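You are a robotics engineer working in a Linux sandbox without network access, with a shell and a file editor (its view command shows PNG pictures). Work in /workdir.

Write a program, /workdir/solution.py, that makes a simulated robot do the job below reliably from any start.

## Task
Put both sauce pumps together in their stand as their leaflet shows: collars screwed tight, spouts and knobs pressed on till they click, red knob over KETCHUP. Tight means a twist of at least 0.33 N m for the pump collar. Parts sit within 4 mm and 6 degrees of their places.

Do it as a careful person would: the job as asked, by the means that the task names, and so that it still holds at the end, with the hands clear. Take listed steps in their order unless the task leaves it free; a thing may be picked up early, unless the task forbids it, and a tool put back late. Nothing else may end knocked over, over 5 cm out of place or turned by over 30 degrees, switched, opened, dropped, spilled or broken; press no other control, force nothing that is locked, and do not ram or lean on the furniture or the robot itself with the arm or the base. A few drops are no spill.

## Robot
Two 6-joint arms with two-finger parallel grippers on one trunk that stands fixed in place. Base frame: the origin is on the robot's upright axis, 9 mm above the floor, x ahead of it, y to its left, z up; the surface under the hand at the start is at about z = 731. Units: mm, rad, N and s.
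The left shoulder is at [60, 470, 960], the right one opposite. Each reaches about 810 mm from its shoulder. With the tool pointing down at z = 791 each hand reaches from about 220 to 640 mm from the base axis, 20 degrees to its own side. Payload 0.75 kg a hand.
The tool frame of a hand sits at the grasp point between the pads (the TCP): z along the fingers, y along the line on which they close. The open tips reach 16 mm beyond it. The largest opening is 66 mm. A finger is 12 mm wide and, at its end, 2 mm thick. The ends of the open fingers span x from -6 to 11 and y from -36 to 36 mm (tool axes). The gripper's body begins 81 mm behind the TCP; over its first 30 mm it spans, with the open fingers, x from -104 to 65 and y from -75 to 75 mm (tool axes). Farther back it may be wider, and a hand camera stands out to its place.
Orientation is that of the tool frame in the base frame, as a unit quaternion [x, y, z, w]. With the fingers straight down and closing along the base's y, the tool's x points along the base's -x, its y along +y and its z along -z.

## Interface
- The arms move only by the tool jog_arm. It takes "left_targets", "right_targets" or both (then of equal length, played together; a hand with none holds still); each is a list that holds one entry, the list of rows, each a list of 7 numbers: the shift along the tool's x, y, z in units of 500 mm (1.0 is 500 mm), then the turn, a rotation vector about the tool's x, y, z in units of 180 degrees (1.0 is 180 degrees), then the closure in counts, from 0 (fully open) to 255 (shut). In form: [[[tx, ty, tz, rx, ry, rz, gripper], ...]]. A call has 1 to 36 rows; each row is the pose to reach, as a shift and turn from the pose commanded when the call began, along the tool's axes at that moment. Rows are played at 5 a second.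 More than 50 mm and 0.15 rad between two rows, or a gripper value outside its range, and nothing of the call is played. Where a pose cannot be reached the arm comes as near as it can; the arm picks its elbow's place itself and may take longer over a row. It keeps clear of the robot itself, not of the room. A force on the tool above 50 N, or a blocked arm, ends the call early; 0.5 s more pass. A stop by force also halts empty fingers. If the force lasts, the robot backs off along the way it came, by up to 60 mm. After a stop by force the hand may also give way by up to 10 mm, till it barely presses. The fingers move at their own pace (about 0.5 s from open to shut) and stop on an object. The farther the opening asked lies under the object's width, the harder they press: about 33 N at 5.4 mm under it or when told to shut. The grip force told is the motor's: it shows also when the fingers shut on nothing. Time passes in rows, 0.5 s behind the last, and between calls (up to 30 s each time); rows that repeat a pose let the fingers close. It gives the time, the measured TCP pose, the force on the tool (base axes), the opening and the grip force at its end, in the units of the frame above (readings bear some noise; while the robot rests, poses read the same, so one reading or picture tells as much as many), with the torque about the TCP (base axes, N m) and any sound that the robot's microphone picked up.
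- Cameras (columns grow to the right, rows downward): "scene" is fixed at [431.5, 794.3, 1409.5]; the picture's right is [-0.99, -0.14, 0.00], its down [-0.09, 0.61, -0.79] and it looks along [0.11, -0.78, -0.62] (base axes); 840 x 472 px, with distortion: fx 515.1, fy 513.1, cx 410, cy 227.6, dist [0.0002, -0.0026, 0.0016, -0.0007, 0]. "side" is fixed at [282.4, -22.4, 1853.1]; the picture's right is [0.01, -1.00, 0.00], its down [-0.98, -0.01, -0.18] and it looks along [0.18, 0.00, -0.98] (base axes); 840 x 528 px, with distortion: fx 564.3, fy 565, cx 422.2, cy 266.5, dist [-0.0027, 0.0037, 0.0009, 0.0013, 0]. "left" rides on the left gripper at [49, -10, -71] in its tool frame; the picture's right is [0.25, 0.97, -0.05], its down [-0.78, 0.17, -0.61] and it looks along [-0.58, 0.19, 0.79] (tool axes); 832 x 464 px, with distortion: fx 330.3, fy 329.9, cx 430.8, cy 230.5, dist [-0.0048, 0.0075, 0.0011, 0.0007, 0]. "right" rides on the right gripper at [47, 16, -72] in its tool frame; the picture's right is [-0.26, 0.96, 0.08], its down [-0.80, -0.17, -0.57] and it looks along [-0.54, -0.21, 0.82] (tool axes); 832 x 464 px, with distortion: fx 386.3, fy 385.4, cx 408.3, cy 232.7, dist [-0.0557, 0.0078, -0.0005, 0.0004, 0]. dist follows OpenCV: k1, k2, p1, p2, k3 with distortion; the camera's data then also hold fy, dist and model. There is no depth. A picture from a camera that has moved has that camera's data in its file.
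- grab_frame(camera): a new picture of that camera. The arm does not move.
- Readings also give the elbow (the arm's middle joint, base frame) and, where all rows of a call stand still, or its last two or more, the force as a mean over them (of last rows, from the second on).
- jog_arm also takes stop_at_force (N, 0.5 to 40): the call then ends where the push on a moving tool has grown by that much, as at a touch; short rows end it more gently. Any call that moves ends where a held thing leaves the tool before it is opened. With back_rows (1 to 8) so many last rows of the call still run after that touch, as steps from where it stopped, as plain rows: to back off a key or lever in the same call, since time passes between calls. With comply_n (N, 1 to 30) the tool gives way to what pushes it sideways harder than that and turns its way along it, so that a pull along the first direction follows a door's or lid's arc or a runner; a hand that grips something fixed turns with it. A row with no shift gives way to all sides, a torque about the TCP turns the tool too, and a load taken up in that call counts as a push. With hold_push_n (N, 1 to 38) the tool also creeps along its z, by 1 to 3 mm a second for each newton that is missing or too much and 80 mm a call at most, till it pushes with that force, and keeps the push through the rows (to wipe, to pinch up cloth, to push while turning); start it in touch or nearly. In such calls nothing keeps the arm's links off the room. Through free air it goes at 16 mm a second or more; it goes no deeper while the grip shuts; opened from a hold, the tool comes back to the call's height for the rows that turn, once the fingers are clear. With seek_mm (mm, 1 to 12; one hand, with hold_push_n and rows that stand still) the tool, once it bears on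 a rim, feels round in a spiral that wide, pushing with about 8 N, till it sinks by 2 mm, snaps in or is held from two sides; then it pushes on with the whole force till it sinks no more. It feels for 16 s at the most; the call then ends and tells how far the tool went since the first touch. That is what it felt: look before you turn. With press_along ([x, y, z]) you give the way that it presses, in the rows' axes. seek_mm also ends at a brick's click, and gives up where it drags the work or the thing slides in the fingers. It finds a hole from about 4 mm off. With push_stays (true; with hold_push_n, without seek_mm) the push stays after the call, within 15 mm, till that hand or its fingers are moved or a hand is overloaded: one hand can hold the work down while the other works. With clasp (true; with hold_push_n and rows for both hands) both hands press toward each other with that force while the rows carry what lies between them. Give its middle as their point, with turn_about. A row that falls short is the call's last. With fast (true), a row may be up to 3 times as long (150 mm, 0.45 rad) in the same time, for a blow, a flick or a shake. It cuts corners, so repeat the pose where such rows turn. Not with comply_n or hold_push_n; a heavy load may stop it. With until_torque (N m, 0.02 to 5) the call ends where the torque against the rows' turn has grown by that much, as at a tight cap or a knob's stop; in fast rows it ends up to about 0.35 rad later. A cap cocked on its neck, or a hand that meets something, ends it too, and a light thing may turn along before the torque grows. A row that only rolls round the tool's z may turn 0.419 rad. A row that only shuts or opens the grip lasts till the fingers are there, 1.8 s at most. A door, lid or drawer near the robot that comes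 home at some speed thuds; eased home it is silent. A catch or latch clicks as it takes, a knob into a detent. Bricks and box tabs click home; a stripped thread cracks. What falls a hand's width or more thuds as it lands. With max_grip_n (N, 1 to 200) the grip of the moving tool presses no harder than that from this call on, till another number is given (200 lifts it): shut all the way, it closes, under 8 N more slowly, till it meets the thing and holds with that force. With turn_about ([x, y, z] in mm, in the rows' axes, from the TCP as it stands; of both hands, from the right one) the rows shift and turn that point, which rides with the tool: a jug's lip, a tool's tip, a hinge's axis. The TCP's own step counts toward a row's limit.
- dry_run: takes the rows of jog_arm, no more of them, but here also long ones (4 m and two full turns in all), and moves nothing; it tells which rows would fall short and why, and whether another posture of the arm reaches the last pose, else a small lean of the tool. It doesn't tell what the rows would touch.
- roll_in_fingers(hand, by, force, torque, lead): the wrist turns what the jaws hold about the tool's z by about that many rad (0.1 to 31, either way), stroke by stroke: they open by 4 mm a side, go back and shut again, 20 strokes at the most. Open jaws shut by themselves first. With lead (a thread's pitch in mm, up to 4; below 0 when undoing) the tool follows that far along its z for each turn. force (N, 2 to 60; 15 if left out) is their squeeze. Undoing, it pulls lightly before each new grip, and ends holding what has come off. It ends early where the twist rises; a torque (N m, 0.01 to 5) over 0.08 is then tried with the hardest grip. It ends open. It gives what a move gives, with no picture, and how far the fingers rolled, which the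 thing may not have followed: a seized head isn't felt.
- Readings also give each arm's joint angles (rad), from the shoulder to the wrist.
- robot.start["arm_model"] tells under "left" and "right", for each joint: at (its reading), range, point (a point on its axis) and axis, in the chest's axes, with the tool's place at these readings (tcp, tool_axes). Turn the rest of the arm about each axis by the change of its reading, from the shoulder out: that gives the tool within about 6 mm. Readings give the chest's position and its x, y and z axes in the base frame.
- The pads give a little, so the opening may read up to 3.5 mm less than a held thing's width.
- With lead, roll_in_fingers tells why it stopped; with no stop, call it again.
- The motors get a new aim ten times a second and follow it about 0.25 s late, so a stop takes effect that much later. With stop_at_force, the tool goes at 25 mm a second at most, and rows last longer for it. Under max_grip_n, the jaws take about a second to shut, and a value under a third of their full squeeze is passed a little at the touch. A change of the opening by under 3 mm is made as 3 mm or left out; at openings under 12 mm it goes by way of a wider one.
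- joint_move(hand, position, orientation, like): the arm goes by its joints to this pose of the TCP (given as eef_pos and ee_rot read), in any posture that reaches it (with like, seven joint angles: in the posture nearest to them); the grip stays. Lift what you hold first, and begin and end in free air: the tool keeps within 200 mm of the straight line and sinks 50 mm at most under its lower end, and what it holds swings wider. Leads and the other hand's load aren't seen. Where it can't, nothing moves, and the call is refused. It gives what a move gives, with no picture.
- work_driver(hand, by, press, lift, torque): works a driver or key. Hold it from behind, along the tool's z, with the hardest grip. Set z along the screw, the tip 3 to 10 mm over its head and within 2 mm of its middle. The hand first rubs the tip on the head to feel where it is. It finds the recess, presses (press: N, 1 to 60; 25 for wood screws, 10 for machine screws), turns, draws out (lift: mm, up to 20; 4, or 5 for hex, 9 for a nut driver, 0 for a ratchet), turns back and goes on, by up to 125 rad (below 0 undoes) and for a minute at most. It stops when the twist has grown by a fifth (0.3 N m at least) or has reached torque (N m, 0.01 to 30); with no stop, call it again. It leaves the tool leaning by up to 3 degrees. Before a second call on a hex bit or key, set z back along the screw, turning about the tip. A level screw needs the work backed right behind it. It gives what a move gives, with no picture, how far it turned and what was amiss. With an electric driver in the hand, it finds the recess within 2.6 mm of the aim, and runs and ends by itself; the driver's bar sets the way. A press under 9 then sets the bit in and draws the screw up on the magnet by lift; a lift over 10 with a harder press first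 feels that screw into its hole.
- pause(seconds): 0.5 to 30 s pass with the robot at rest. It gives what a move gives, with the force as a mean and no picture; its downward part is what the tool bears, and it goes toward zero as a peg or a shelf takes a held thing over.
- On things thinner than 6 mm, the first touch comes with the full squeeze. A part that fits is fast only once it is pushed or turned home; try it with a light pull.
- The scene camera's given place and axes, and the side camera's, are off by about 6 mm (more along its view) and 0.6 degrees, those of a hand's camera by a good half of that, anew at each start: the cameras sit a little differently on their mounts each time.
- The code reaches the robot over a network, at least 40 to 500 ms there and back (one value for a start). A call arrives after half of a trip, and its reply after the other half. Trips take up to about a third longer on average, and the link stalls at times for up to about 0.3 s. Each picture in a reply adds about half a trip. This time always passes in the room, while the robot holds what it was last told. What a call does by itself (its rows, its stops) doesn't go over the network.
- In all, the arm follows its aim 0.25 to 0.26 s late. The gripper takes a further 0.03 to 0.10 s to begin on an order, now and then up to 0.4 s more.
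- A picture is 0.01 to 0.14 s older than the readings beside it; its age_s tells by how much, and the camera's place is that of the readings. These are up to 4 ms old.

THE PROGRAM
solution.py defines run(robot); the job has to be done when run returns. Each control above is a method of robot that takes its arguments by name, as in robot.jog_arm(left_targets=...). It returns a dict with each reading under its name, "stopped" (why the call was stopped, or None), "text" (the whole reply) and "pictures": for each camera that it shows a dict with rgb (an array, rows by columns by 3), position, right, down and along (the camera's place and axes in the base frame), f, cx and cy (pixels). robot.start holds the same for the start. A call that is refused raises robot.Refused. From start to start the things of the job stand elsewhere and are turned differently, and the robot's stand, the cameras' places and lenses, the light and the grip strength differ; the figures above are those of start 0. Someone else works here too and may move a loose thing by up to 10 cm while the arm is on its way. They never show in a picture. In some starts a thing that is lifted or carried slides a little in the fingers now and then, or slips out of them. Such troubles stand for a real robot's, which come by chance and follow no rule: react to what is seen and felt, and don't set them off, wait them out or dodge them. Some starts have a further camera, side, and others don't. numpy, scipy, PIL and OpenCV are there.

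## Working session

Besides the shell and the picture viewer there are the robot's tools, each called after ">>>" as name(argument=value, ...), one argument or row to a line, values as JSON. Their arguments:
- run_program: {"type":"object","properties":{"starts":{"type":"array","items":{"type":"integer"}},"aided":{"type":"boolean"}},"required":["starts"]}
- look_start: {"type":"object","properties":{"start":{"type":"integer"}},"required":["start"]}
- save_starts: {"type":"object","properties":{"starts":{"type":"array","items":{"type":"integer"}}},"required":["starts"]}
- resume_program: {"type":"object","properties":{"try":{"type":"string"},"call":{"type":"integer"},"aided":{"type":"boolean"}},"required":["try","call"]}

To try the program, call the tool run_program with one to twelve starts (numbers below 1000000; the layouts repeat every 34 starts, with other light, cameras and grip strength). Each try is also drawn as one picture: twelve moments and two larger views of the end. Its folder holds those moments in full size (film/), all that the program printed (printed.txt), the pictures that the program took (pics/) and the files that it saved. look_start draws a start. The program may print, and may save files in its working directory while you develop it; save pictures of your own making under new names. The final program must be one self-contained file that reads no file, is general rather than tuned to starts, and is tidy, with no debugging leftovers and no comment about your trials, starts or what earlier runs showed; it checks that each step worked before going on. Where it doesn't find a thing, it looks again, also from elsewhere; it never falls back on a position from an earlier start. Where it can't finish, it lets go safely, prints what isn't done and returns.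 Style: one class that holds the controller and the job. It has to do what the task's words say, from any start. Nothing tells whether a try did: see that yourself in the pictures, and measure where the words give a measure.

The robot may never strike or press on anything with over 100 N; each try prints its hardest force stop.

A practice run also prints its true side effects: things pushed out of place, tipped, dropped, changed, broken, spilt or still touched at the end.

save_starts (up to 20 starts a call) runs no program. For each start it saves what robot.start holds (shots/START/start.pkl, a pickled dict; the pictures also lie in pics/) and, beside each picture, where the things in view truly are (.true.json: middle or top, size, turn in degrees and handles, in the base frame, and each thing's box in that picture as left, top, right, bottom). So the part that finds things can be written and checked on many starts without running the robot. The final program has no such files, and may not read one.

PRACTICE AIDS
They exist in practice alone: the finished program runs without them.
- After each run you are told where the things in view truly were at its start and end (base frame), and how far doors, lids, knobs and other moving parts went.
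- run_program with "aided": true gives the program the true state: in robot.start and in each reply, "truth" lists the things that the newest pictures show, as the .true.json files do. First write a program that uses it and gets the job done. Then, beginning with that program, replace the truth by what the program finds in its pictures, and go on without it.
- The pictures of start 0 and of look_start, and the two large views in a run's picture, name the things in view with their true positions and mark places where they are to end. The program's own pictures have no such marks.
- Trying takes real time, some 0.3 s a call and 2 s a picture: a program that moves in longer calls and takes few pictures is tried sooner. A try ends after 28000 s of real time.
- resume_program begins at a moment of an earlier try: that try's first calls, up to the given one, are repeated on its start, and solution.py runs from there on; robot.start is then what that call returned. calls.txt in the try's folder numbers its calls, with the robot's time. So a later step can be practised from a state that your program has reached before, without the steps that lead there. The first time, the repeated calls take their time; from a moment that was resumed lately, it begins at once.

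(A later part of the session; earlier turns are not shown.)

```bash
cd /workdir && cat code/f_move.py code/g_plan.py
```

```text
    # ----------------------------------------------------------------------------------------------- moving

    def note_pose(self, arm, reading, q):
        arm.reading, arm.q = reading, joints(arm.shoulder, reading, q)[0] if abs(q[4]) > .05 else q

    def listen(self, reply):
        self.clicks += any(sound in reply.get("text", "").partition("heard")[2] for sound in ("click", "snap"))
        return reply

    def note(self, reply):
        for arm in self.arms:
            at, quaternion, angles, arm.width, arm.force, arm.moment = (np.array(reply[f"{arm.hand}_{name}"]) for name in (
                "eef_pos", "ee_rot", "joint angles", "gripper_width", "contact_force", "moment"))
            self.note_pose(arm, pose(Rotation.from_quat(quaternion).as_matrix(), at),
                           np.delete(angles, 2) * np.where([1, 0, 0, 1, 0, 1], -SIDE[arm.hand], 1))
        self.moves += 1
        self.listen(reply)

    def play(self, arm, aims, pushing=False):
        """Sets the fingers, then commands the tool through poses; those of a push may lie out of reach."""
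        rows, arm.last_opening = [arm.aim] * (1 + 2 * (arm.opening != arm.last_opening)), arm.opening
        for aim in aims:
            last, step = rows[-1], gap(rows[-1], aim)
            count = int(max(norm(step[:3]) / .14, norm(step[3:]) / 47)) + 1
            rows += [nudged(last, step * (k + 1) / count) for k in range(count)]
        while len(rows) > 1:
            steps = gap(np.eye(4), inverse(arm.aim) @ np.array(rows[1:37]))
            steps = steps[np.cumsum(norm(steps[:, :3]) > 2.9) == 0]
            targets = np.c_[steps[:, 3:] / 500, steps[:, :3] / np.pi, [round(255 - 255 * arm.opening / WIDE_OPEN)] * len(steps)]
            reply = self.robot.jog_arm(**{f"{arm.hand}_targets": [targets.tolist()]}, max_grip_n=arm.squeeze)
            self.note(reply)
            rows = rows[len(steps):]
            arm.aim = rows[0]
            if reply["stopped"] or "out of reach" in reply["text"] or norm((arm.aim - arm.reading)[:3, 3]) > 80:
                for each in self.arms:
                    each.aim, each.in_step = each.reading, False
                if pushing and not reply["stopped"]:
                    return
                raise RuntimeError(f"the {arm.hand} arm was {reply['stopped'] or 'left short of its aim'}")

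    def drive(self, arm, path, push=None):
        """Takes the joints along a path, making up for sag and friction; in touch, with a push (N) at the tips."""
        if not arm.in_step:
            self.hop(arm, arm.q)
        path = np.array(path) - self.offsets[arm.slot]
        (sag, play), steps, ways = sag_and_play(path), np.diff(np.r_[arm.q[None], path], axis=0), [np.zeros(6)]
        moving = np.abs(steps).sum(0) > LEAST_MOVE
        for step in steps:
            ways.append(np.clip(ways[-1] + 2 * step / LEAST_MOVE, -1, 1) * moving)
        aims = path - sag + ways[1:] * play + arm.trim
        if push is not None:
            aims += [np.r_[np.cross(apply(links(arm.shoulder, q)[3], TIPS), push), push] @ joint_twists(arm.shoulder, q)
                     / STIFFNESS for q in path]
        self.play(arm, links(arm.shoulder, np.r_[aims, aims[-1:]])[3], push is not None)
        if push is None and abs(arm.q[4]) > .15:
            free = span(links(arm.shoulder, path[-1])[3], arm.reading, 100) < 4
            arm.trim = np.clip(.85 * arm.trim + .3 * (path[-1] - arm.q) * moving * free, -.25 * DEG, .25 * DEG)

    def reach(self, arm, T, near=None):
        return joints(arm.shoulder, T @ inverse(arm.tool.T), self.angles(arm) if near is None else near)

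    def trace(self, arm, tools):
        """The joint angles that take the tool on through a row of poses."""
        path = [self.angles(arm)]
        for T in tools:
            path.append(self.reach(arm, T, path[-1])[0].clip(JOINT_LOW - .06, JOINT_HIGH + .06))
        if span(links(arm.shoulder, path[-1])[3] @ arm.tool.T, tools[-1]) > 1 + span(tools[0], tools[-1]) / 8:
            raise RuntimeError(f"the {arm.hand} arm does not reach that far")
        return path[1:]

    def glide(self, arm, T, pace=10, push=None):
        """Moves the tool in a straight line, by about so many mm a row; gives the step that is then missing."""
        here = self.pose_of(arm.tool)
        self.drive(arm, self.trace(arm, nudged(here, np.outer(eased(span(here, T) / pace), gap(here, T)))), push)
        return gap(self.pose_of(arm.tool), T)

    def close_in(self, arm, T, within=1., pace=10):
        """Glides and corrects until the tool is within so many mm of the pose; tells whether the way was free."""
        for _ in range(4):
            missing = self.glide(arm, T, pace)
            if norm(missing[3:]) > 7 or norm(missing * [60, 60, 60, 1, 1, .5]) < within:
                break
        return norm(missing[3:]) < 3.5

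    def wiggle(self, arm, T):
        """Presses lightly toward a pose while the tool circles, so that a part slips off a rim and into its hole."""
        angles = np.arange(18) * .8
        circle = np.c_[np.cos(angles), np.sin(angles), 0 * angles] * np.interp(angles, [0, 10, angles[-1]], [1, 3, 0])[:, None]
        self.drive(arm, self.trace(arm, shifted(T, circle)), -Z)

    def open_to(self, arm, opening):
        arm.opening = min(opening, WIDE_OPEN)
        self.play(arm, [])

    def room(self, tools, balls, obstacles, far):
        """For each solid and each tool pose, how far it stays from balls that ride with the tool, up to far."""
        groups = np.pad(balls, ((0, -len(balls) % 16), (0, 0)), "edge").reshape(-1, 16, 4).astype("f")
        centres, found = groups[..., :3].mean(1), [np.full(len(tools), far, "f")]
        reach = (norm(groups[..., :3] - centres[:, None]) + groups[..., 3]).max(1) + far
        for shape, W, size in obstacles:
            M = (inverse(W) @ tools / size).astype("f")
            coarse = apply(M, centres).astype("f")
            for body in SOLIDS[shape]:
                i, j = np.nonzero(distance_to(body, coarse) * size < reach)
                if len(i):
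                    points = groups[j, :, :3] @ M[i, :3, :3].swapaxes(1, 2) + M[i, None, :3, 3]
                    found.append(found[0].copy())
                    np.minimum.at(found[-1], i, (distance_to(body, points) * size - groups[j, :, 3]).min(1))
        return np.array(found)

    def obstacles(self, but=None):
        return [("platform", np.eye(4), 1), ("ground", self.pose_of(self.mat), self.scale)] + [
            (frame.shape, self.pose_of(frame), self.scale) for frame in self.frames
            if frame.shape in SOLIDS and frame.known and frame is not but and not (frame.parent and frame.parent.arm)]

    def load(self, arm):
        """Balls round a hand and what it holds, in the tool's frame."""
        balls = hand_balls(max(arm.width, arm.opening))
        if arm.held:
            balls = np.r_[balls, np.insert(apply(scaled(arm.held.T, self.scale), arm.held.kind.cloud), 3, 3, axis=1)]
        return balls

    def apart(self, arm, path, others):
        """For each posture of an arm, how far it stays from the other arm in any of its postures."""
        found = []
        for one, postures in ((arm, path), (arm.other, others)):
            balls = [(0, 0, -5, 40), (0, 40, -70, 55), (0, -40, -70, 55), (40, 0, -90, 42), (-70, 0, -120, 50),
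                     (0, 0, -135, 50), (0, 0, -200, 55)]
            if one.held:
                balls.append((*apply(one.held.T, one.held.kind.shape.middle), one.held.kind.shape.radius))
            balls, (_, fore, _, tool) = np.array(balls), links(one.shoulder, np.array(postures))
            found += [np.concatenate([apply(tool, balls[:, :3]), apply(fore, np.outer([60, 150, 230], X))], 1),
                      np.r_[balls[:, 3], 55, 55, 55]]
        own, radii, theirs, their_radii = found
        return (norm(own[:, :, None, None] - theirs) - radii[:, None, None] - their_radii).min((1, 2, 3))

    def routes(self, arm, start, goal):
        """Ways from one posture to another, the plainest first."""
        def raised(q, height):
            tool = links(arm.shoulder, q)[3][:3, 3]
            return q - np.eye(6)[1] * max(height - tool[2], 0) / max(norm(tool - arm.shoulder), 300)

        heights = links(arm.shoulder, np.array([start, goal]))[3][:, 2, 3]
        for height in heights.min() + np.array([0, 30, 60, 100, 140, 190, 250, 320]):
            yield [start, raised(start, height), raised((start + goal) / 2, height), raised(goal, height), goal]
        for number in range(60):
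            via = [raised(q, height + self.random.uniform(20, 200)) + self.random.normal(0, number / 300, 6)
                   for q, height in zip((start, goal), heights)]
            between = arm.parked + self.random.random() * ((via[0] + via[1]) / 2 - arm.parked)
            yield np.clip([start, via[0], between, via[1], goal], JOINT_LOW + [0, 0, .35, 0, 0, 0], JOINT_HIGH)

    def travel(self, arm, goal, other_is_busy=False):
        """Takes an arm to a posture on a way that keeps clear of everything; the other arm makes room unless it is busy."""
        start, balls, obstacles, best = self.angles(arm), self.load(arm), self.obstacles(), (np.inf,)
        if norm(goal - start) < .01:
            return
        for stops in self.routes(arm, start, goal):
            path = joint_line(stops, .018)
            tools = links(arm.shoulder, path)[3]
            room, way = self.room(tools, balls, obstacles, 30).min(0), np.r_[0, np.cumsum(span(tools[1:], tools[:-1], 100))]
            need = np.minimum(min(room[0], 8) - 2 + .2 * way, min(room[-1], 8) - 2 + .2 * (way[-1] - way)).clip(None, 28)
            lack = ((need - room) / (need.clip(0) + 6)).max(initial=0)
            if room.min() >= min(room[0], room[-1], 5) - 2:
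                best = min(best, (way[-1] + 1500 * lack, path, room), key=lambda found: found[0])
            if not lack:
                break
        if not np.isfinite(best[0]):
            raise RuntimeError(f"the {arm.hand} arm finds no free way")
        _, path, room = best
        gaps = self.apart(arm, path, [self.angles(arm.other)])
        if gaps.min() < min(gaps[0] - 3, 15) and goal is not arm.parked:
            if other_is_busy:
                return
            self.park(arm.other)
        changes = np.diff(path, axis=0)
        stretched_wrist = (np.abs(path[1:, 4]) < .2) & (norm(changes[:, 3:]) > .003)
        cuts = np.diff(stretched_wrist) | stretched_wrist[1:] & (norm(np.diff(changes, axis=0)) > .01)
        for leg in np.split(np.arange(len(changes)), np.flatnonzero(cuts) + 1):
            if stretched_wrist[leg[0]]:
                with contextlib.suppress(self.robot.Refused):
                    self.hop(arm, path[leg[-1] + 1] - self.offsets[arm.slot])
                    continue
            self.cruise(arm, path[leg[0]:leg[-1] + 2], room[leg[0]:leg[-1] + 2])

    def cruise(self, arm, path, room):
        """Drives along a path, slowly at its ends, with a part in hand and where there is little room."""
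        tools = links(arm.shoulder, path)[3]
        steps = np.maximum(span(tools[1:], tools[:-1], 335), 200 * np.abs(np.diff(path, axis=0)).max(1)) + 1e-6
        way = np.cumsum(steps) - steps / 2
        pace = np.minimum(5 * np.sqrt(np.minimum(way, steps.sum() - way)), 5 + 1.3 * np.minimum(room[1:], room[:-1]).clip(0))
        rows = np.r_[0, np.cumsum(steps / pace.clip(None, 26 if arm.held else 50))]
        marks = np.linspace(0, rows[-1], int(rows[-1]) + 2)[1:]
        self.drive(arm, np.transpose([np.interp(marks, rows, angles) for angles in path.T]))

    def hop(self, arm, q):
        """An absolute move by the joints: it passes a stretched wrist, and afterward the commanded pose is known exactly."""
        aim = links(arm.shoulder, q - sag_and_play(q)[0])[3]
        like = np.insert(q * np.where([1, 0, 0, 1, 0, 1], -SIDE[arm.hand], 1), 2, 0)
        self.note(self.robot.joint_move(hand=arm.hand, position=aim[:3, 3].tolist(), like=like.tolist(),
                                        orientation=Rotation.from_matrix(aim[:3, :3]).as_quat().tolist()))
        arm.aim, arm.in_step = aim, span(links(arm.shoulder, q)[3], arm.reading) < 30
        if not arm.in_step:
            raise RuntimeError(f"the {arm.hand} arm was held up")

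    def park(self, arm):
        self.travel(arm, arm.parked)

    def make_room(self, arm, postures):
        if self.apart(arm, postures, [self.angles(arm.other)]).min() < 15:
            self.park(arm.other)

    def watch(self, arm, point, others=(), rise=30, nearest=170):
        """Puts a hand where its camera sees a point from about so many degrees above, clear of the other's postures."""
        radial, others = np.arctan2(*(point - arm.shoulder)[1::-1]), [*others, self.angles(arm.other)]
        aside, above, distance = (grid.ravel() for grid in np.meshgrid(
            np.arange(-60, 61, 15), np.arange(15, 76, 10), nearest + np.array([0, 40, 90, 160])))
        R = tool_axes(radial + aside * DEG, (52 - above) * DEG)
        eyes = point - R @ arm.mount[:3, 2] * distance[:, None]
        postures, margin = self.reach(arm, pose(R, eyes - R @ arm.mount[:3, 3]), np.zeros(6))
        cost = np.abs(aside) / 40 + np.abs(above - rise) / 15 + distance / 60 + 99 * (margin < .03)
        arm.opening, tools = WIDE_OPEN, links(arm.shoulder, postures)[3]
        cost += 99 * (self.room(tools, self.load(arm), self.obstacles(), 30).min(0) < 28)
        cost += (99 if len(others) > 1 else 2) * (self.apart(arm, postures, others) < 18)
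        ring = point + 14 * np.array([X, Y, -X, -Y, 0 * Z])
        bodies = [(MESHES[shape], scaled(W, size)) for shape, W, size in self.obstacles() if shape in MESHES]
        bodies += [(MESHES["finger"], self.pose_of(finger)) for finger in arm.other.fingers]
        for k in itertools.takewhile(lambda k: cost[k] < min(cost.min() + 9, 60), np.argsort(cost)):
            to_camera = inverse(tools[k] @ arm.mount)
            points = apply(to_camera, ring)
            cost[k] += (cast([(shape, to_camera @ W) for shape, W in bodies], points / points[:, 2:])[0]
                        < points[:, 2] - 30).sum() + self.random.random() / 2 - 9
        if cost.min() > 50:
            return False
        self.travel(arm, postures[cost.argmin()], len(others) > 1)
        return span(tools[cost.argmin()], self.pose_of(arm.tool)) < 40

    # --------------------------------------------------------------------------------------------- planning

    def grips_of(self, holds):
        return stretched(holds.tips, self.scale) @ pose(at=-TIPS)

    def crowding(self, tools, openings, obstacles, lenient=False):
        """The cost of being near to things, at tool poses and on the way there."""
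        cost = np.zeros(len(tools))
        for back, opening in itertools.product((0, 14, 34), np.unique(openings)):
            i = np.flatnonzero((openings == opening) & np.isfinite(cost))
            room = self.room(backed(tools[i], back), hand_balls(opening * self.scale), obstacles, 12)
            cost[i] = np.maximum(cost[i], np.where(room < .5 - 2 * lenient, np.inf,
                                                   8 * np.exp(-room.clip(-2) / 2.5) - .06).sum(0))
        return cost

    def strain(self, arm, tools, lift, lenient=False):
        """The cost of tool poses to an arm that must also lift them and draw them back."""
        cost, i = np.full(len(tools), np.inf), np.flatnonzero(tools[:, 2, 2] < .1)
        i = i[norm(tools[i, :3, 3] - HAND * tools[i, :3, 2] - arm.shoulder) < norm(UPPER_ARM) + FOREARM]
        q, margin = joints(arm.shoulder, tools[i])
        moved, margins = joints(arm.shoulder, np.array([shifted(tools[i], lift * Z), backed(tools[i], 45)]), q)
        margin, bend = np.minimum(margin, margins.min(0)), (np.r_[q[None], moved][..., 4] * np.sign(q[:, 4])).min(0)
        cost[i] = np.where(margin < -.03 * lenient, np.inf, 1.5 * np.exp(-margin.clip(-1) / .06) + 6 * np.exp(-bend.clip(0) / .14)
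                           + .15 * (q[:, 3] ** 2 + q[:, 5] ** 2) + 2 * (1 + tools[i, 2, 2]) ** 2)
        return cost

    def holds(self, arm, part, places, grips, openings, lift, lenient=False):
        """For each place of a part and each grip, the least cost of holding it so, and the tool's pose."""
        tools = places[:, None, None] @ stretched(part.kind.likes, self.scale) @ grips[:, None]
        shape, tools = tools.shape[:3], tools.reshape(-1, 4, 4)
        cost = self.strain(arm, tools, lift, lenient)
        i = np.flatnonzero(np.isfinite(cost))
        cost[i] += self.crowding(tools[i], np.broadcast_to(openings[:, None], shape).ravel()[i], self.obstacles(part),
                                 lenient)
        best = cost.reshape(shape).argmin(2) + np.arange(0, len(cost), shape[2]).reshape(shape[:2])
        return cost[best], tools[best]

    def spots(self, part, tipped=False):
        """Poses in which a part can be laid down: in the open, a spout also in a holder, at a pinch just as it is held.

        A tipped part is stood on its edge so that it settles right side up.
        """
        kind, mat, obstacles, arm = part.kind, self.pose_of(self.mat), self.obstacles(part), part.parent.arm
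        rests = kind.rests[:2 if kind.turns == ROUND or kind.name == "spout" else 1]
        if tipped:
            rests = resting(kind.shape, TIPPED)
        if arm and arm.tries > 3:
            R, balls = (inverse(mat) @ self.pose_of(part))[:3, :3], self.load(arm)
            lowest = (apply(pose(R) @ inverse(part.T), balls[:, :3])[:, 2] - balls[:, 3]).min()
            rests = [pose(R, -(R @ kind.shape.middle) * [1, 1, 0] - lowest / self.scale * Z)]

        def room(poses, balls, *ignored):
            things = [thing for thing in obstacles if thing[0] not in ("ground", *ignored)]
            return self.room(mat @ stretched(poses, self.scale), np.insert(balls, 3, 0, axis=1), things, rim + 70).min(0)

        points = np.array(list(itertools.product(range(-290, 100, 15), range(-400, 401, 20), [0.])))
        points[:, 2], rim = self.ground(points), min(kind.shape.radius, 65) + 12
        points = points[np.ptp(self.ground(points[:, None] + rim * np.array([X, Y, -X, -Y, 0 * Z])), axis=1) == 0]
        openness = room(pose(at=points), np.outer([10, 60], Z))
        points = points[np.unique([(norm(apply(mat, points)[:, :2] - wish) - 5 * openness).argmin()
                                   for wish in ((340, 0), (380, 260), (380, -260))])]
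        poses = (pose(at=points)[:, None] @ turned_round(kind, rests)).reshape(-1, 4, 4)
        poses = poses[(np.ptp(self.ground(apply(poses, kind.cloud)), axis=1) == 0) & (room(poses, kind.cloud) > 15)]
        if kind.name == "spout":
            upright = np.array([pose(about(Z, azimuth * DEG), (x, y, 0)) for x, y, *_ in HOLDERS[3::5]
                                for azimuth in range(0, 360, 30)])
            poses = np.r_[poses, upright[room(upright, kind.cloud, "mat") > 10]]
        return mat @ stretched(poses, self.scale)

    def plan(self, part, goals, patience):
        """The cost, arm and grip for taking a part to one of some poses, and the spot where it is laid down first, if any."""
        kind, grips, openings = part.kind, self.grips_of(part.kind.holds), part.kind.holds.openings
        own = kind.holds.costs + self.crowding(grips, openings, [(kind.name, np.eye(4), self.scale)]) / 2
        own += 3 * max(part.misses - 1, 0) * self.random.random(len(own))

        def costs(places, lift, wanted):
            found = np.full((len(places), 2, len(grips)), np.inf)
            for number, arm in enumerate(self.arms):
                i = np.flatnonzero(np.isfinite(np.broadcast_to(wanted, (2, len(grips)))[number]))
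                if len(i) and len(places):
                    found[:, number, i] = self.holds(arm, part, places, grips[i], openings[i], lift)[0]
            return found

        start = costs(self.pose_of(part)[None], 35, own)[0] + own
        end = costs(goals, kind.mouth - kind.drop + 14, own).min(0, initial=np.inf)
        totals, spots = (start + end)[None], []
        if not totals.min() < start.min() + (end + own).min() + patience and np.isfinite(start.min() + end.min()):
            spots = self.spots(part)
            for wanted in (np.minimum(start, end), own):
                between, onward = costs(spots, 30, wanted), end
                for _ in range(3):
                    via = between + (between + own + onward).min((1, 2), keepdims=True) + patience
                    onward = np.minimum(end, via.min(0, initial=np.inf))
                totals = start + np.r_[end[None], via]
                if totals.min() < 30 + patience:
                    break
        spot, number, grip = np.unravel_index(totals.argmin(), totals.shape)
        return Record(cost=totals.min(), arm=self.arms[number], grip=grip, spot=spots[spot - 1] if spot else None)
```

```bash
cd /workdir && cat code/e_know.py
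```

```text
# -------------------------------------------------------------------------------------------------- the job

FAINT, PLAIN = .2, .45
HASTY, THOROUGH = 1, 14
TIGHT, VERY_TIGHT = .42, .6
PASSING, SLIDING = (.2, .2, .2, .6, .6, .6), (.6, 2.6, .6, .8, .25, .8)


class PumpAssembly:
    """Knows where things are, moves the arms and does the job.

    All that has a place is a frame in one tree: parts hang from the mat, from the part that they sit in or from a
    hand. One Kalman filter holds these frames, the common scale of the parts and the offsets of the joints.
    A step that goes wrong raises RuntimeError and is tried again from what is then seen.
    """

    def __init__(self, robot):
        self.robot, self.net, self.random = robot, load_net(), np.random.default_rng(0)
        self.frames, self.parts, self.views, self.arms, self.cameras, self.seated = [], [], [], [], {}, {}
        self.offsets, self.moves, self.clicks = np.r_[-.03, np.zeros(12)], 0, 0
        self.surveyed, self.troubled, self.wanted = False, False, None
        self.P = np.diag(np.r_[.04, np.tile([.6, .5, .6, 1.7, 1.7, 4], 2) * DEG] ** 2)
        self.mat = self.add_frame(None, np.eye(4), np.zeros(6), "mat")
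        self.stand = self.add_part(STAND, (0, 0, .2, .7, .7, 0))
        self.landmarks = [self.mat] + [self.add_frame(self.mat, np.eye(4), (0, 0, 0, 1.5, 1.5, 0), f"holder{number}")
                                       for number in range(len(HOLDERS))]
        self.add_frame(self.mat, pose(about(Y, .52), (165, 0, 0)), shape="leaflets")
        for number, hand in enumerate(HANDS):
            self.arms.append(Record(hand=hand, shoulder=np.array([60., 470 * SIDE[hand], 960]), opening=WIDE_OPEN,
                                    slot=slice(1 + 6 * number, 7 + 6 * number), trim=np.zeros(6),
                                    parked=np.array([-.1 * SIDE[hand], -.45, 1.95, 0, 1.25, 0]), aim=None,
                                    in_step=False, held=None, squeeze=FULL_SQUEEZE, last_opening=WIDE_OPEN))
        self.note(robot.start)
        for arm, other in zip(self.arms, self.arms[::-1]):
            arm.other, arm.last_seen = other, arm.reading
            arm.tool = self.add_frame(None, np.eye(4), PASSING, arm=arm)
            arm.fingers = [self.add_frame(arm.tool, np.eye(4), shape="finger") for _ in range(2)]
            arm.mount = inverse(arm.reading) @ camera_pose(robot.start["pictures"][arm.hand])
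            self.cameras[arm.hand] = self.add_frame(arm.tool, arm.mount, (.35, .35, .35, 3, 3, 4))
        for name, picture in robot.start["pictures"].items():
            if name not in HANDS:
                self.cameras[name] = self.add_frame(None, camera_pose(picture), (.5, .5, .5, 7, 7, 7))

    # ------------------------------------------------------------------------------------- where things are

    @property
    def scale(self):
        return np.exp(self.offsets[0])

    def add_frame(self, parent, T, spread=None, shape=None, arm=None):
        frame = Record(parent=parent, T=T, shape=shape, arm=arm, slot=None, known=True, number=len(self.frames),
                       scales=shape not in (None, "finger"))
        self.frames.append(frame)
        if spread is not None:
            frame.slot, self.P = slice(len(self.P), len(self.P) + 6), np.pad(self.P, (0, 6))
            self.loosen(frame, spread)
        return frame

    def add_part(self, kind, spread):
        part = self.add_frame(self.mat, np.eye(4), spread, kind.name)
        vars(part).update(kind=kind, known=kind is STAND, bay=None, fit=None, doubted=False, home=False, picks=0, misses=0)
        self.parts.append(part)
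        return part

    def blur(self, frame, spread):
        """Makes a frame more unsure by a spread (degrees, mm); a held part turns about the grip."""
        root = np.diag(np.multiply(spread, [DEG] * 3 + [1] * 3))
        if frame.scales and frame.parent and frame.parent.arm:
            root[3:, :3] = skew(TIPS / 2 - frame.T[:3, 3]) @ root[:3, :3]
        self.P[frame.slot, frame.slot] += root @ root.T

    def loosen(self, frame, spread, keep=0.):
        """Makes a frame as unsure as the spread says, keeping a share of what was known."""
        self.P[frame.slot] *= keep
        self.P[:, frame.slot] *= keep
        self.blur(frame, np.multiply(spread, np.sqrt(1 - keep ** 2)))

    def size(self, frame):
        return self.scale if frame and frame.scales else 1

    def angles(self, arm):
        return arm.q + self.offsets[arm.slot]

    def base_of(self, frame):
        if frame.parent:
            return self.pose_of(frame.parent)
        return links(frame.arm.shoulder, self.angles(frame.arm))[3] if frame.arm else np.eye(4)

    def pose_of(self, frame):
        return self.base_of(frame) @ stretched(frame.T, self.size(frame.parent))

    def in_world(self, frame, T):
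        return self.pose_of(frame) @ stretched(T, self.size(frame))

    def in_frame(self, frame, W):
        return stretched(inverse(self.pose_of(frame)) @ W, 1 / self.size(frame))

    def hang(self, part, parent, spread):
        part.T, part.parent = self.in_frame(parent, self.pose_of(part)), parent
        self.loosen(part, spread)

    def twists(self, frame):
        """How a frame turns and shifts, about the origin, with each of the filter's unknowns."""
        J, base = self.twists(frame.parent) if frame.parent else np.zeros((6, len(self.P))), self.base_of(frame)
        R, shift = base[:3, :3], base[:3, :3] @ frame.T[:3, 3] * self.size(frame.parent)
        if frame.arm:
            J[:, frame.arm.slot] = joint_twists(frame.arm.shoulder, self.angles(frame.arm))
        if frame.parent and frame.parent.scales:
            J[3:, 0] += shift
        if frame.slot:
            J[:, frame.slot] = np.block([[R, 0 * R], [skew(base[:3, 3] + shift) @ R, R * self.size(frame.parent)]])
        return J

    def belief(self):
        return self.offsets, [frame.T for frame in self.frames], self.P.copy()

    def believe(self, belief, step=None):
        self.offsets, poses, self.P = belief[0], belief[1], belief[2].copy()
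        for frame, T in zip(self.frames, poses):
            frame.T = nudged(T, step[frame.slot]) if frame.slot and step is not None else T
        if step is not None:
            self.offsets = self.offsets + step[:len(self.offsets)]

    # ---------------------------------------------------------------------------------------------- looking

    def in_sight(self, view):
        """The frames that a view may show, and their meshes and poses in its camera."""
        to_camera, frames, items = inverse(self.pose_of(view.camera)), [], []
        for frame in self.frames:
            if frame.shape and frame.known and (view.moves == self.moves or not frame.parent or not frame.parent.arm):
                shape, M = MESHES[frame.shape], scaled(to_camera @ self.pose_of(frame), self.size(frame))
                middle = apply(M, shape.middle)
                if (np.abs(middle[:2]) < middle[2] * view.centre * 1.1 / view.focal + 1.7 * shape.radius).all():
                    frames.append(frame)
                    items.append((shape, M))
        return frames, items

    def fit(self, views, wanted, shaken=False):
        """Fits all that is unsure to the outlines of some frames; gives (points matched, points due) for each."""
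        start, step, numbers = self.belief(), np.zeros(len(self.P)), {frame.number for frame in wanted}
        if shaken:
            step = self.random.multivariate_normal(step, self.P, check_valid="ignore", method="eigh")
            self.believe(start, step)
        for cooling in .55 ** np.arange(12):
            H, g, widest, tally = np.zeros_like(self.P), np.zeros_like(step), 0, np.zeros((len(self.frames), 2))
            for view in views:
                frames, items = self.in_sight(view)
                which = [k for k, frame in enumerate(frames) if frame.number in numbers
                         and (frame.shape != "finger" or frame.parent is view.camera.parent)]
                edge, C = outline(items, view.focal, 9, which), self.pose_of(view.camera)
                slope = np.c_[edge.normal, -(edge.normal * edge.P[:, :2]).sum(1) / edge.P[:, 2]] @ C[:3, :3].T
                zoom = view.focal / edge.P[:, 2]
                rows = np.c_[np.cross(apply(C, edge.P), slope), slope] * zoom[:, None]
                spread, moves, camera = np.zeros(len(rows)), {}, self.twists(view.camera)
                for k in np.unique(edge.item):
                    A, own = self.twists(frames[k]) - camera, edge.item == k
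                    A[3:, 0] -= C[:3, :3] @ items[k][1][:3, 3] * frames[k].scales
                    spread[own], moves[k] = np.sqrt(np.abs((rows[own] @ (A @ self.P @ A.T) * rows[own]).sum(1))), A
                spread, grain = np.minimum(spread, 25) * cooling, np.hypot(.6, .2 * zoom)
                offset, trust, hidden = edge_offsets(view, edge, 2.5 * spread + 4 * grain)
                weight = trust / (1 + (offset / (1.5 * grain + 1.2 * spread)) ** 2) ** 2 / (grain ** 2 + spread ** 2 / 10)
                for k, A in moves.items():
                    own = edge.item == k
                    terms = np.c_[rows[own], offset[own], grain[own]]
                    S = terms.T @ (terms * weight[own, None]) * 25 / (25 + own.sum())
                    S -= np.outer(S[7], S[7]) / (S[7, 7] + 6)
                    H, g = H + A.T @ S[:6, :6] @ A, g + A.T @ S[:6, 6]
                    due = own & ~hidden
                    tally[frames[k].number] += (due & (trust > 0) & (np.abs(offset) < 2 * grain)).sum(), due.sum()
                    widest = max(widest, np.median(spread[own] / grain[own]))
            P = np.linalg.solve(np.eye(len(H)) + self.P @ H, self.P)
            step = P @ (g + H @ step)
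            self.believe(start, step)
            if widest < .6 and cooling < 1:
                break
        self.P = (P + P.T) / 2
        return tally

    def take_in(self, pictures):
        """Corrects what is known by new pictures, and notes which parts do not show where they should."""
        views = [develop(self.net, picture) for picture in pictures.values()]
        for view, name in zip(views, pictures):
            view.camera, view.moves = self.cameras[name], self.moves
        wanted, fingers = self.landmarks + self.parts, []
        for arm in self.arms:
            if arm.hand in pictures:
                self.note_pose(arm, camera_pose(pictures[arm.hand]) @ inverse(arm.mount), arm.q)
            keep, arm.last_seen = np.exp(-span(arm.last_seen, arm.reading) / 150), arm.reading
            arm.tool.T = nudged(np.eye(4), gap(np.eye(4), arm.tool.T) * keep)
            self.loosen(arm.tool, PASSING, keep)
            for finger, side in zip(arm.fingers, (np.eye(4), MIRROR)):
                finger.T = side @ pose(at=Y * arm.width / 2)
            fingers += arm.fingers * (not self.surveyed)
        start, tries = self.belief(), []
        while len(tries) < (2 if self.surveyed else 12) and not any(found.quality > .62 for found in tries):
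            matched, due = self.fit(views, wanted + fingers, bool(tries)).T
            quality = sum(matched[frame.number] for frame in wanted) / (sum(due[frame.number] for frame in wanted) + 10)
            tries.append(Record(quality=quality, belief=self.belief(), matched=matched, due=due))
            self.believe(start)
        best = max(tries, key=lambda found: found.quality)
        for part in self.parts:
            part.fit = best.matched[part.number] / best.due[part.number] if best.due[part.number] >= 20 else None
        amiss = [part.number for part in self.parts if part.fit is not None and part.fit < .3]
        if amiss and self.surveyed:
            self.fit(views, [frame for frame in wanted if frame.number not in amiss])
        elif best.quality > .4 or self.surveyed:
            self.believe(best.belief)
        else:
            return 0
        for view in views:
            view.camera = Record(parent=self.mat, T=self.in_frame(self.mat, self.pose_of(view.camera)), slot=None,
                                 arm=None)
        self.views = self.views[-11:] + views
        return best.quality

    def pictures(self, *cameras):
        return {name: self.listen(self.robot.grab_frame(camera=name))["pictures"][name] for name in cameras}

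    def look(self, *cameras):
        """Takes pictures in; a loose part that does not show at its place is followed if it plainly stands nearby."""
        self.take_in(self.pictures(*cameras))
        for part in self.parts * self.surveyed:
            if part.parent is self.mat and part.bay is None and part.fit is not None:
                was, belief, part.doubted = part.T, self.belief(), part.fit < FAINT
                if part.doubted and self.find(part, self.views[-len(cameras):], HASTY) > PLAIN and part.flat:
                    part.doubted = norm((part.T - was)[:3, 3]) > 150
                if part.doubted:
                    self.believe(belief)
                    part.known, part.fit = True, 0

    def inspect(self, part, *cameras):
        """Looks at a part and tells whether it may be there; where it shows badly, poses farther off are tried."""
        def score(poses):
            return likeness(part.kind, self.in_frame(self.mat, self.in_world(part.parent, poses)), views)

        self.look(*cameras)
        views, loose = self.views[-len(cameras):], part.parent is self.mat
        if part.fit is not None and part.fit < PLAIN:
            tries, former = [(part.fit, self.belief())], score(part.T)
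            self.loosen(part, (2.5, 12, 2.5, 5, 1, 5) if part.parent.arm else (5, 5, 8, 4, 4, 1 if loose else 4))
            start = self.belief()
            poses = nudged(part.T, 1.5 * self.random.multivariate_normal(np.zeros(6), self.P[part.slot, part.slot], 1000))
            for part.T in [part.T, *poses[np.argsort(-score(poses))[:4]]]:
                matched, due = self.fit(views, [part])[part.number]
                if matched > max(PLAIN, part.fit + .15) * (due + 5) and score(part.T) > former - .1:
                    tries.append((matched / (due + 5), self.belief()))
                self.believe(start)
            part.fit, best = max(tries, key=lambda found: found[0])
            self.believe(best)
        return part.fit is None or part.fit > FAINT or not loose and score(part.T) > .3

    def ground(self, points, margin=0):
        """The height of the mat or the table under points of the mat's frame."""
        return np.where((np.abs(points[..., :2] + (19.9, 0)) + margin < (159.9, 410.2)).all(-1), 0, TABLE_Z)

    def unexplained(self, kind, view):
        """A view without those labels of a kind of part that known parts explain, and with the depth of what is built."""
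        worth, labels, C, (frames, items) = kind.worth, view.labels.copy(), view.camera.T, self.in_sight(view)
        rows, columns = np.nonzero(worth[labels] > .5)
        rays, taken = rays_through(view, rows, columns), np.zeros_like(labels)
        landing = apply(C, rays * -C[2, 3] / np.minimum(rays @ C[2, :3], -.01)[:, None])
        taken[rows, columns] = cast([item for item in items if worth[item[0].labels].max() > .5], rays)[1]
        taken = (cv2.dilate(taken, np.ones((9, 9)))[rows, columns] > 0) | (np.abs(landing[:, :2] + (40, 0)) > (350, 620)).any(1)
        labels[rows[taken], columns[taken]] = BEYOND
        border = cv2.morphologyEx(labels, cv2.MORPH_GRADIENT, np.ones((5, 5)))[rows, columns] > 0
        hints = self.random.permutation(np.flatnonzero(border & ~taken))[::2][:40]
        pieces = np.searchsorted(kind.pieces, ALIKE[labels[rows[hints], columns[hints]]])
        sights = np.c_[0 * rays + C[:3, 3], rays @ C[:3, :3].T, labels[rows, columns]][~taken]
        grid = np.mgrid[4:labels.shape[0]:8, 4:labels.shape[1]:8]
        built = [item for frame, item in zip(frames, items) if frame is self.stand or getattr(frame, "bay", None) is not None]
        depth = cv2.erode(cast(built, rays_through(view, *grid.reshape(2, -1)))[0].reshape(grid[0].shape).astype("f"), None)
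        depth = cv2.resize(depth, labels.shape[::-1], interpolation=cv2.INTER_NEAREST)
        labels[np.isin(labels, STAND.shape.labels) & (worth[labels] < 0)] = L.room
        return Record(**{**vars(view), "labels": labels, "depth": depth}, sights=sights, hints=rays[hints, :2], pieces=pieces)

    def scatter(self, kind, sights, count):
        """Random poses of a kind of part, each on a line of sight that shows its label; the first ones rest on the ground."""
        origin, ray, label = np.split(self.random.choice(sights, count), [3, 6], axis=1)
        leans = self.random.normal(size=(count, 3)) * self.random.choice([.15, .4, 1.5], (count, 1))
        leans[:1200] = 0
        poses = pose(turn(leans) @ about(Z, self.random.uniform(0, 2 * np.pi, count))) @ self.random.choice(kind.rests, count)
        poses = shifted(poses, -apply(poses, kind.corners.reshape(-1, 3))[..., 2:].min(1) * Z)
        dot = kind.dots[(self.random.random((count, len(kind.dots))) + (kind.names == label)).argmax(1)]
        dot, fall = (poses @ pose(at=dot))[:, :3, 3], np.minimum(ray[:, 2:], -.02)
        level = np.where(np.arange(count) < 900, self.ground(origin + ray * (dot - origin)[:, 2:] / fall),
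                         TABLE_Z + 140 * self.random.random(count) ** 2)
        return shifted(poses, origin + ray * (level[:, None] + (dot - origin)[:, 2:]) / fall - dot)

    def guesses(self, kind, views, effort=THOROUGH):
        """Place by place, likely poses (in the mat's frame) of a kind of part among the pixels that nothing known explains."""
        def score(poses):
            points = apply(poses, kind.corners.reshape(-1, 3)[::3])
            rests = np.interp((points[..., 2] - self.ground(points)).min(1), [-30, -2, 3, 20], [-1, 0, 0, -.05])
            return likeness(kind, poses, views) + coverage(kind, poses, views) + rests * len(views)

        def climb(poses):
            for size in .7 ** np.arange(9):
                steps = self.random.normal(0, size, (len(poses), 16, 6)) * np.repeat([.25, 1 + kind.shape.radius / 9], 3)
                steps[:, 0], steps[:, 2::2] = 0, steps[:, 2::2] * [.2, .2, 1, 1, 1, .2]
                tries = nudged(poses[:, None] @ middle, steps) @ inverse(middle)
                scores = score(tries.reshape(-1, 4, 4)).reshape(len(poses), -1)
                poses = tries[np.arange(len(poses)), scores.argmax(1)][np.argsort(-scores.max(1))]
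                poses = distinct(kind, poses, .3, int(5 + 14 * effort * size ** 2))
            return poses

        views, effort = [self.unexplained(kind, view) for view in views], max(round(effort / len(views)), 1)
        sights, middle = np.concatenate([view.sights for view in views]), pose(at=kind.dots.mean(0))
        if len(sights) < 12:
            return
        berths = [self.berth(kind, bay) for bay in kind.bays]
        poses = np.r_[self.scatter(kind, sights, 1500 * effort),
                      [self.in_frame(self.mat, self.in_world(berth.host, berth.T)) for berth in berths]]
        poses, turned = poses[np.argsort(-score(poses))], turned_round(kind, kind.rests)
        quarters = (middle @ pose(Rotation.create_group("O").as_matrix()) @ inverse(middle))[:24 * (effort > 1)]
        for _ in range(4):
            best = climb(distinct(kind, poses[:99 * effort], .4, 12 * effort))
            foot = ((best[0] - turned) @ middle)[:, :3, 3] * [1, 1, 0] + apply(best[0], kind.shape.V)[:, 2].min() * Z
            near = climb(np.r_[shifted(turned, foot), best, best[0] @ quarters])
            scores = score(near)
            yield near[scores > max(.9 * scores[0], .3)]
            poses = poses[np.argsort(norm(((poses - best[0]) @ middle)[:, :2, 3]) < 50, kind="stable")]

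    def find(self, part, views, effort=THOROUGH):
        """Seeks a part in some views; tells how well it fits there."""
        self.hang(part, self.mat, np.zeros(6))
        former, part.known, tries = [part.T] if part.known else [], False, [(0, part.T)]
        for poses in itertools.chain([former], self.guesses(part.kind, views, effort)):
            for part.T in poses:
                for _ in range(2):
                    part.known = True
                    self.loosen(part, (5, 5, 6, 3, 3, 2.5))
                    matched, due = self.fit(views, [part])[part.number]
                    tries += [(matched / (due + 15), part.T)] * int(matched > .3 * (due + 15))
                    if not .15 < matched / (due + 15) < .75:
                        break
            part.known = False
            if max(found[0] for found in tries) > .6:
                break
        part.fit, part.T = max(tries, key=lambda found: found[0])
        part.known = bool(part.fit > 0)
        self.lay(part, 1.5)
        if part.known and part.kind.name == "knob":
            part.red = self.redness(part, L.knob)
        return part.fit

    def lay(self, part, slack):
        """Takes a loose part not to sink into the ground, and to rest flat on it if it nearly does."""
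        kind, points = part.kind, apply(part.T, part.kind.shape.V)
        sunk = (self.ground(points, 6) - points[:, 2]).max()
        part.T, part.flat = shifted(part.T, max(sunk - 1.2 * (kind.name != "ball"), 0) * Z), False
        middle = apply(part.T, kind.shape.middle)
        if kind.name == "ball":
            part.T, part.flat = pose(at=middle - kind.shape.middle), sunk > -3
            return self.loosen(part, (0, 0, 0, slack, slack, 1))
        if kind.turns == ROUND:
            part.T = part.T @ pose(about(Z, np.arctan2(part.T[2, 1], part.T[2, 0])))
        for up in kind.rests[:2, 2, :3] if kind.name == "spout" else [*kind.rests[:, 2, :3], -Z]:
            flat = swung(part.T, aligning(part.T[:3, :3] @ up, Z), middle)
            air, rocking = apply(flat, kind.shape.V)[:, 2].min() - self.ground(middle), .3 if abs(up[2]) > .99 else 1
            if part.T[2, :3] @ up > .9 and span(flat, part.T, max(kind.shape.radius, 40)) < 3.5 and abs(air) < 3:
                part.T, part.flat = shifted(flat, -air * Z), True
                return self.loosen(part, (rocking, rocking, slack, slack, slack, .5))
        return self.loosen(part, (2.5, 2.5, 1.5 * slack, slack, slack, 1))

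    def redness(self, frame, label, side=0):
        """How red the pixels with a label are on a frame, or on its one side."""
        colours = [np.zeros((0, 3))]
        for view in self.views:
            rows, columns = np.nonzero(view.labels == label)
            rays, M = rays_through(view, rows, columns), inverse(self.in_frame(frame, self.pose_of(view.camera)))
            depth, _, owner = cast([(MESHES[frame.shape], M)], rays)
            colours.append(view.rgb[rows, columns][(owner == 0) & (apply(inverse(M), rays * depth[:, None])[:, 1] * side >= 0)])
        red, green, _ = np.concatenate(colours).T
        return np.median((red - green) / (red + green + 1)) if len(red) else 0
```

```bash
cd /workdir && . tools/env.sh && cat tools/spouts.py | head -40; python tools/spouts.py 024_137 024_145 2>&1 | cut -c1-170 | head -70; sed -n 1,80p code/a_geom.py | grep -A6 "^def swung\|^def aligning\|^def heading\|^def nudged\|^def gap\|^def span"
```

```text
"""python tools/spouts.py RUN.. : presses of spouts"""
import sys,re,view
for run in sys.argv[1:]:
    on=False;out=[];cur=None
    for l in open(view.folder(run)+'/trace.txt'):
        l=re.sub(r'\[ +','[',re.sub(' +',' ',l.strip()));w=l.split()
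        if len(w)<4:continue
        if w[2]=='put_in':on=w[3]=='spout';out+=['\n'+run+' '+w[0]]*on
        if not on:continue
        if w[2]=='press':cur=[];out.append(f'\n   {w[0]} press {w[3][0]} {" ".join(w[7:])}:')
        elif cur is not None and w[2]=='glide':cur.append(l)
        elif 'snap' in l:out.append('SNAP@%s'%(len(cur)+1 if cur is not None else 'elsewhere'))
        elif cur is not None and w[2] in('open_to','recover'):
            g=cur[-2] if len(cur)>1 else '';m=re.search(r'err (\[.*?\]).* F (\[.*?\])',g);out.append(f'n={len(cur)-1}'+(f' err {m[1]} F {m[2]}' if m else ''));cur=None
        elif w[2]=='pose_in' and abs(float(w[8]))<10:out.append('-> '+' '.join(w[4:10]))
    print(*out)

024_137 712 
   774 press l t40 a1 10: n=2 err [0.7 0.2 -0.3] F [2.3 -3.2 7.7] -> [-1. -3. 0.9 -0.4 -0.6 2.1] 
   791 press l t43 a-2 46: n=7 err [-2.4 0.6 4.7] F [-2.7 3. 36.6] 
   818 press l t45 a2 46: n=8 err [-2.5 -0.4 -0.2] F [-16.2 24. 37.8] -> [-2.2 -3.7 -4.8 0.6 -0.1 1.2] 
   846 press l t44 a-2 46: SNAP@5 n=5 err [-1.5 -0.6 -1.1] F [-5.8 7.7 25.9] -> [-0.9 -1.1 0.9 0.7 -0.1 0.1] 
024_137 856 
   914 press r t19 a11 10: n=2 err [-1.3 -1.1 -1. ] F [2.2 1.9 1. ] -> [-0.2 -3.4 -0.7 0.1 0.1 1.8] 
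   930 press r t24 a-3 46: n=8 err [-2. -2.1 -0.2] F [-11.6 -14.9 37.8] -> [0.5 -3.9 -0.1 -0.4 0.4 1.9] 
   958 press r t24 a0 46: SNAP@6 n=6 err [-0.1 -0.8 -0.2] F [-7.6 -9.6 32.6] -> [0.1 -1.4 0.9 -0.1 0. 1.5]

024_145 765 
   806 press r t90 a75 10: n=2 err [0.1 -1.2 -0.7] F [-4.6 -3.7 6.7] -> [71.7 9.9 22.9 -289.1 3.6 -109.6] -> [82.3 11. 25. -293.6 6.1 -108.8] -> [91.6 13.7 20. -292.1 5.7
   901 press r t90 a74 10: n=1 err [-0.7 -0.3 -4.6] F [-3.5 -1.5 4. ] -> [-1.9 -5.5 -9.8 0.5 -0. 2.3] 
   923 press r ] t26 a-4 46: n=8 err [0.5 -0.7 -0.1] F [6.5 4.8 42.9] -> [1.3 -4.4 -1.1 -0. -0.3 2.1] 
   951 press r t25 a5 46: n=8 err [-0.3 -0.8 -0.3] F [8.9 8.5 47. ] -> [0.5 -4.6 -10.7 -0.4 0.1 1.9] 
   979 press r t25 a1 46: n=8 err [-0.2 -0.6 0. ] F [0.1 -2.5 42.3] -> [1.9 -4.8 6.9 0.2 -0.1 2.3] 
   1009 press r t15 a2 46: SNAP@4 n=4 err [0.3 0. -0.8] F [-1.9 -3.2 21.1] -> [0.7 -1. 1.6 -0.2 0.4 1.1] 
024_145 1018 
   1039 press r t1 a35 10: n=1 err [-2.6 -0.7 -3.7] F [-9.7 -5.6 0.4] -> [0.1 -4.1 -0. -0.3 -0.2 1.7] 
   1055 press r ] t14 a-2 46: SNAP@4 n=4 err [0.3 -0.2 -0.8] F [-2.5 -3.9 20.8] -> [0.1 -0.5 0.4 0.3 -0.1 0.5]
def aligning(a, b):
    """The shortest rotation that takes direction a to direction b."""
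    return turn(unit(np.cross(a, b) + 1e-7 * Y) * angle_between(a, b))


def pose(R=np.eye(3), at=(0, 0, 0)):
    T = np.zeros(np.broadcast_shapes(np.shape(R)[:-2], np.shape(at)[:-1]) + (4, 4))
```

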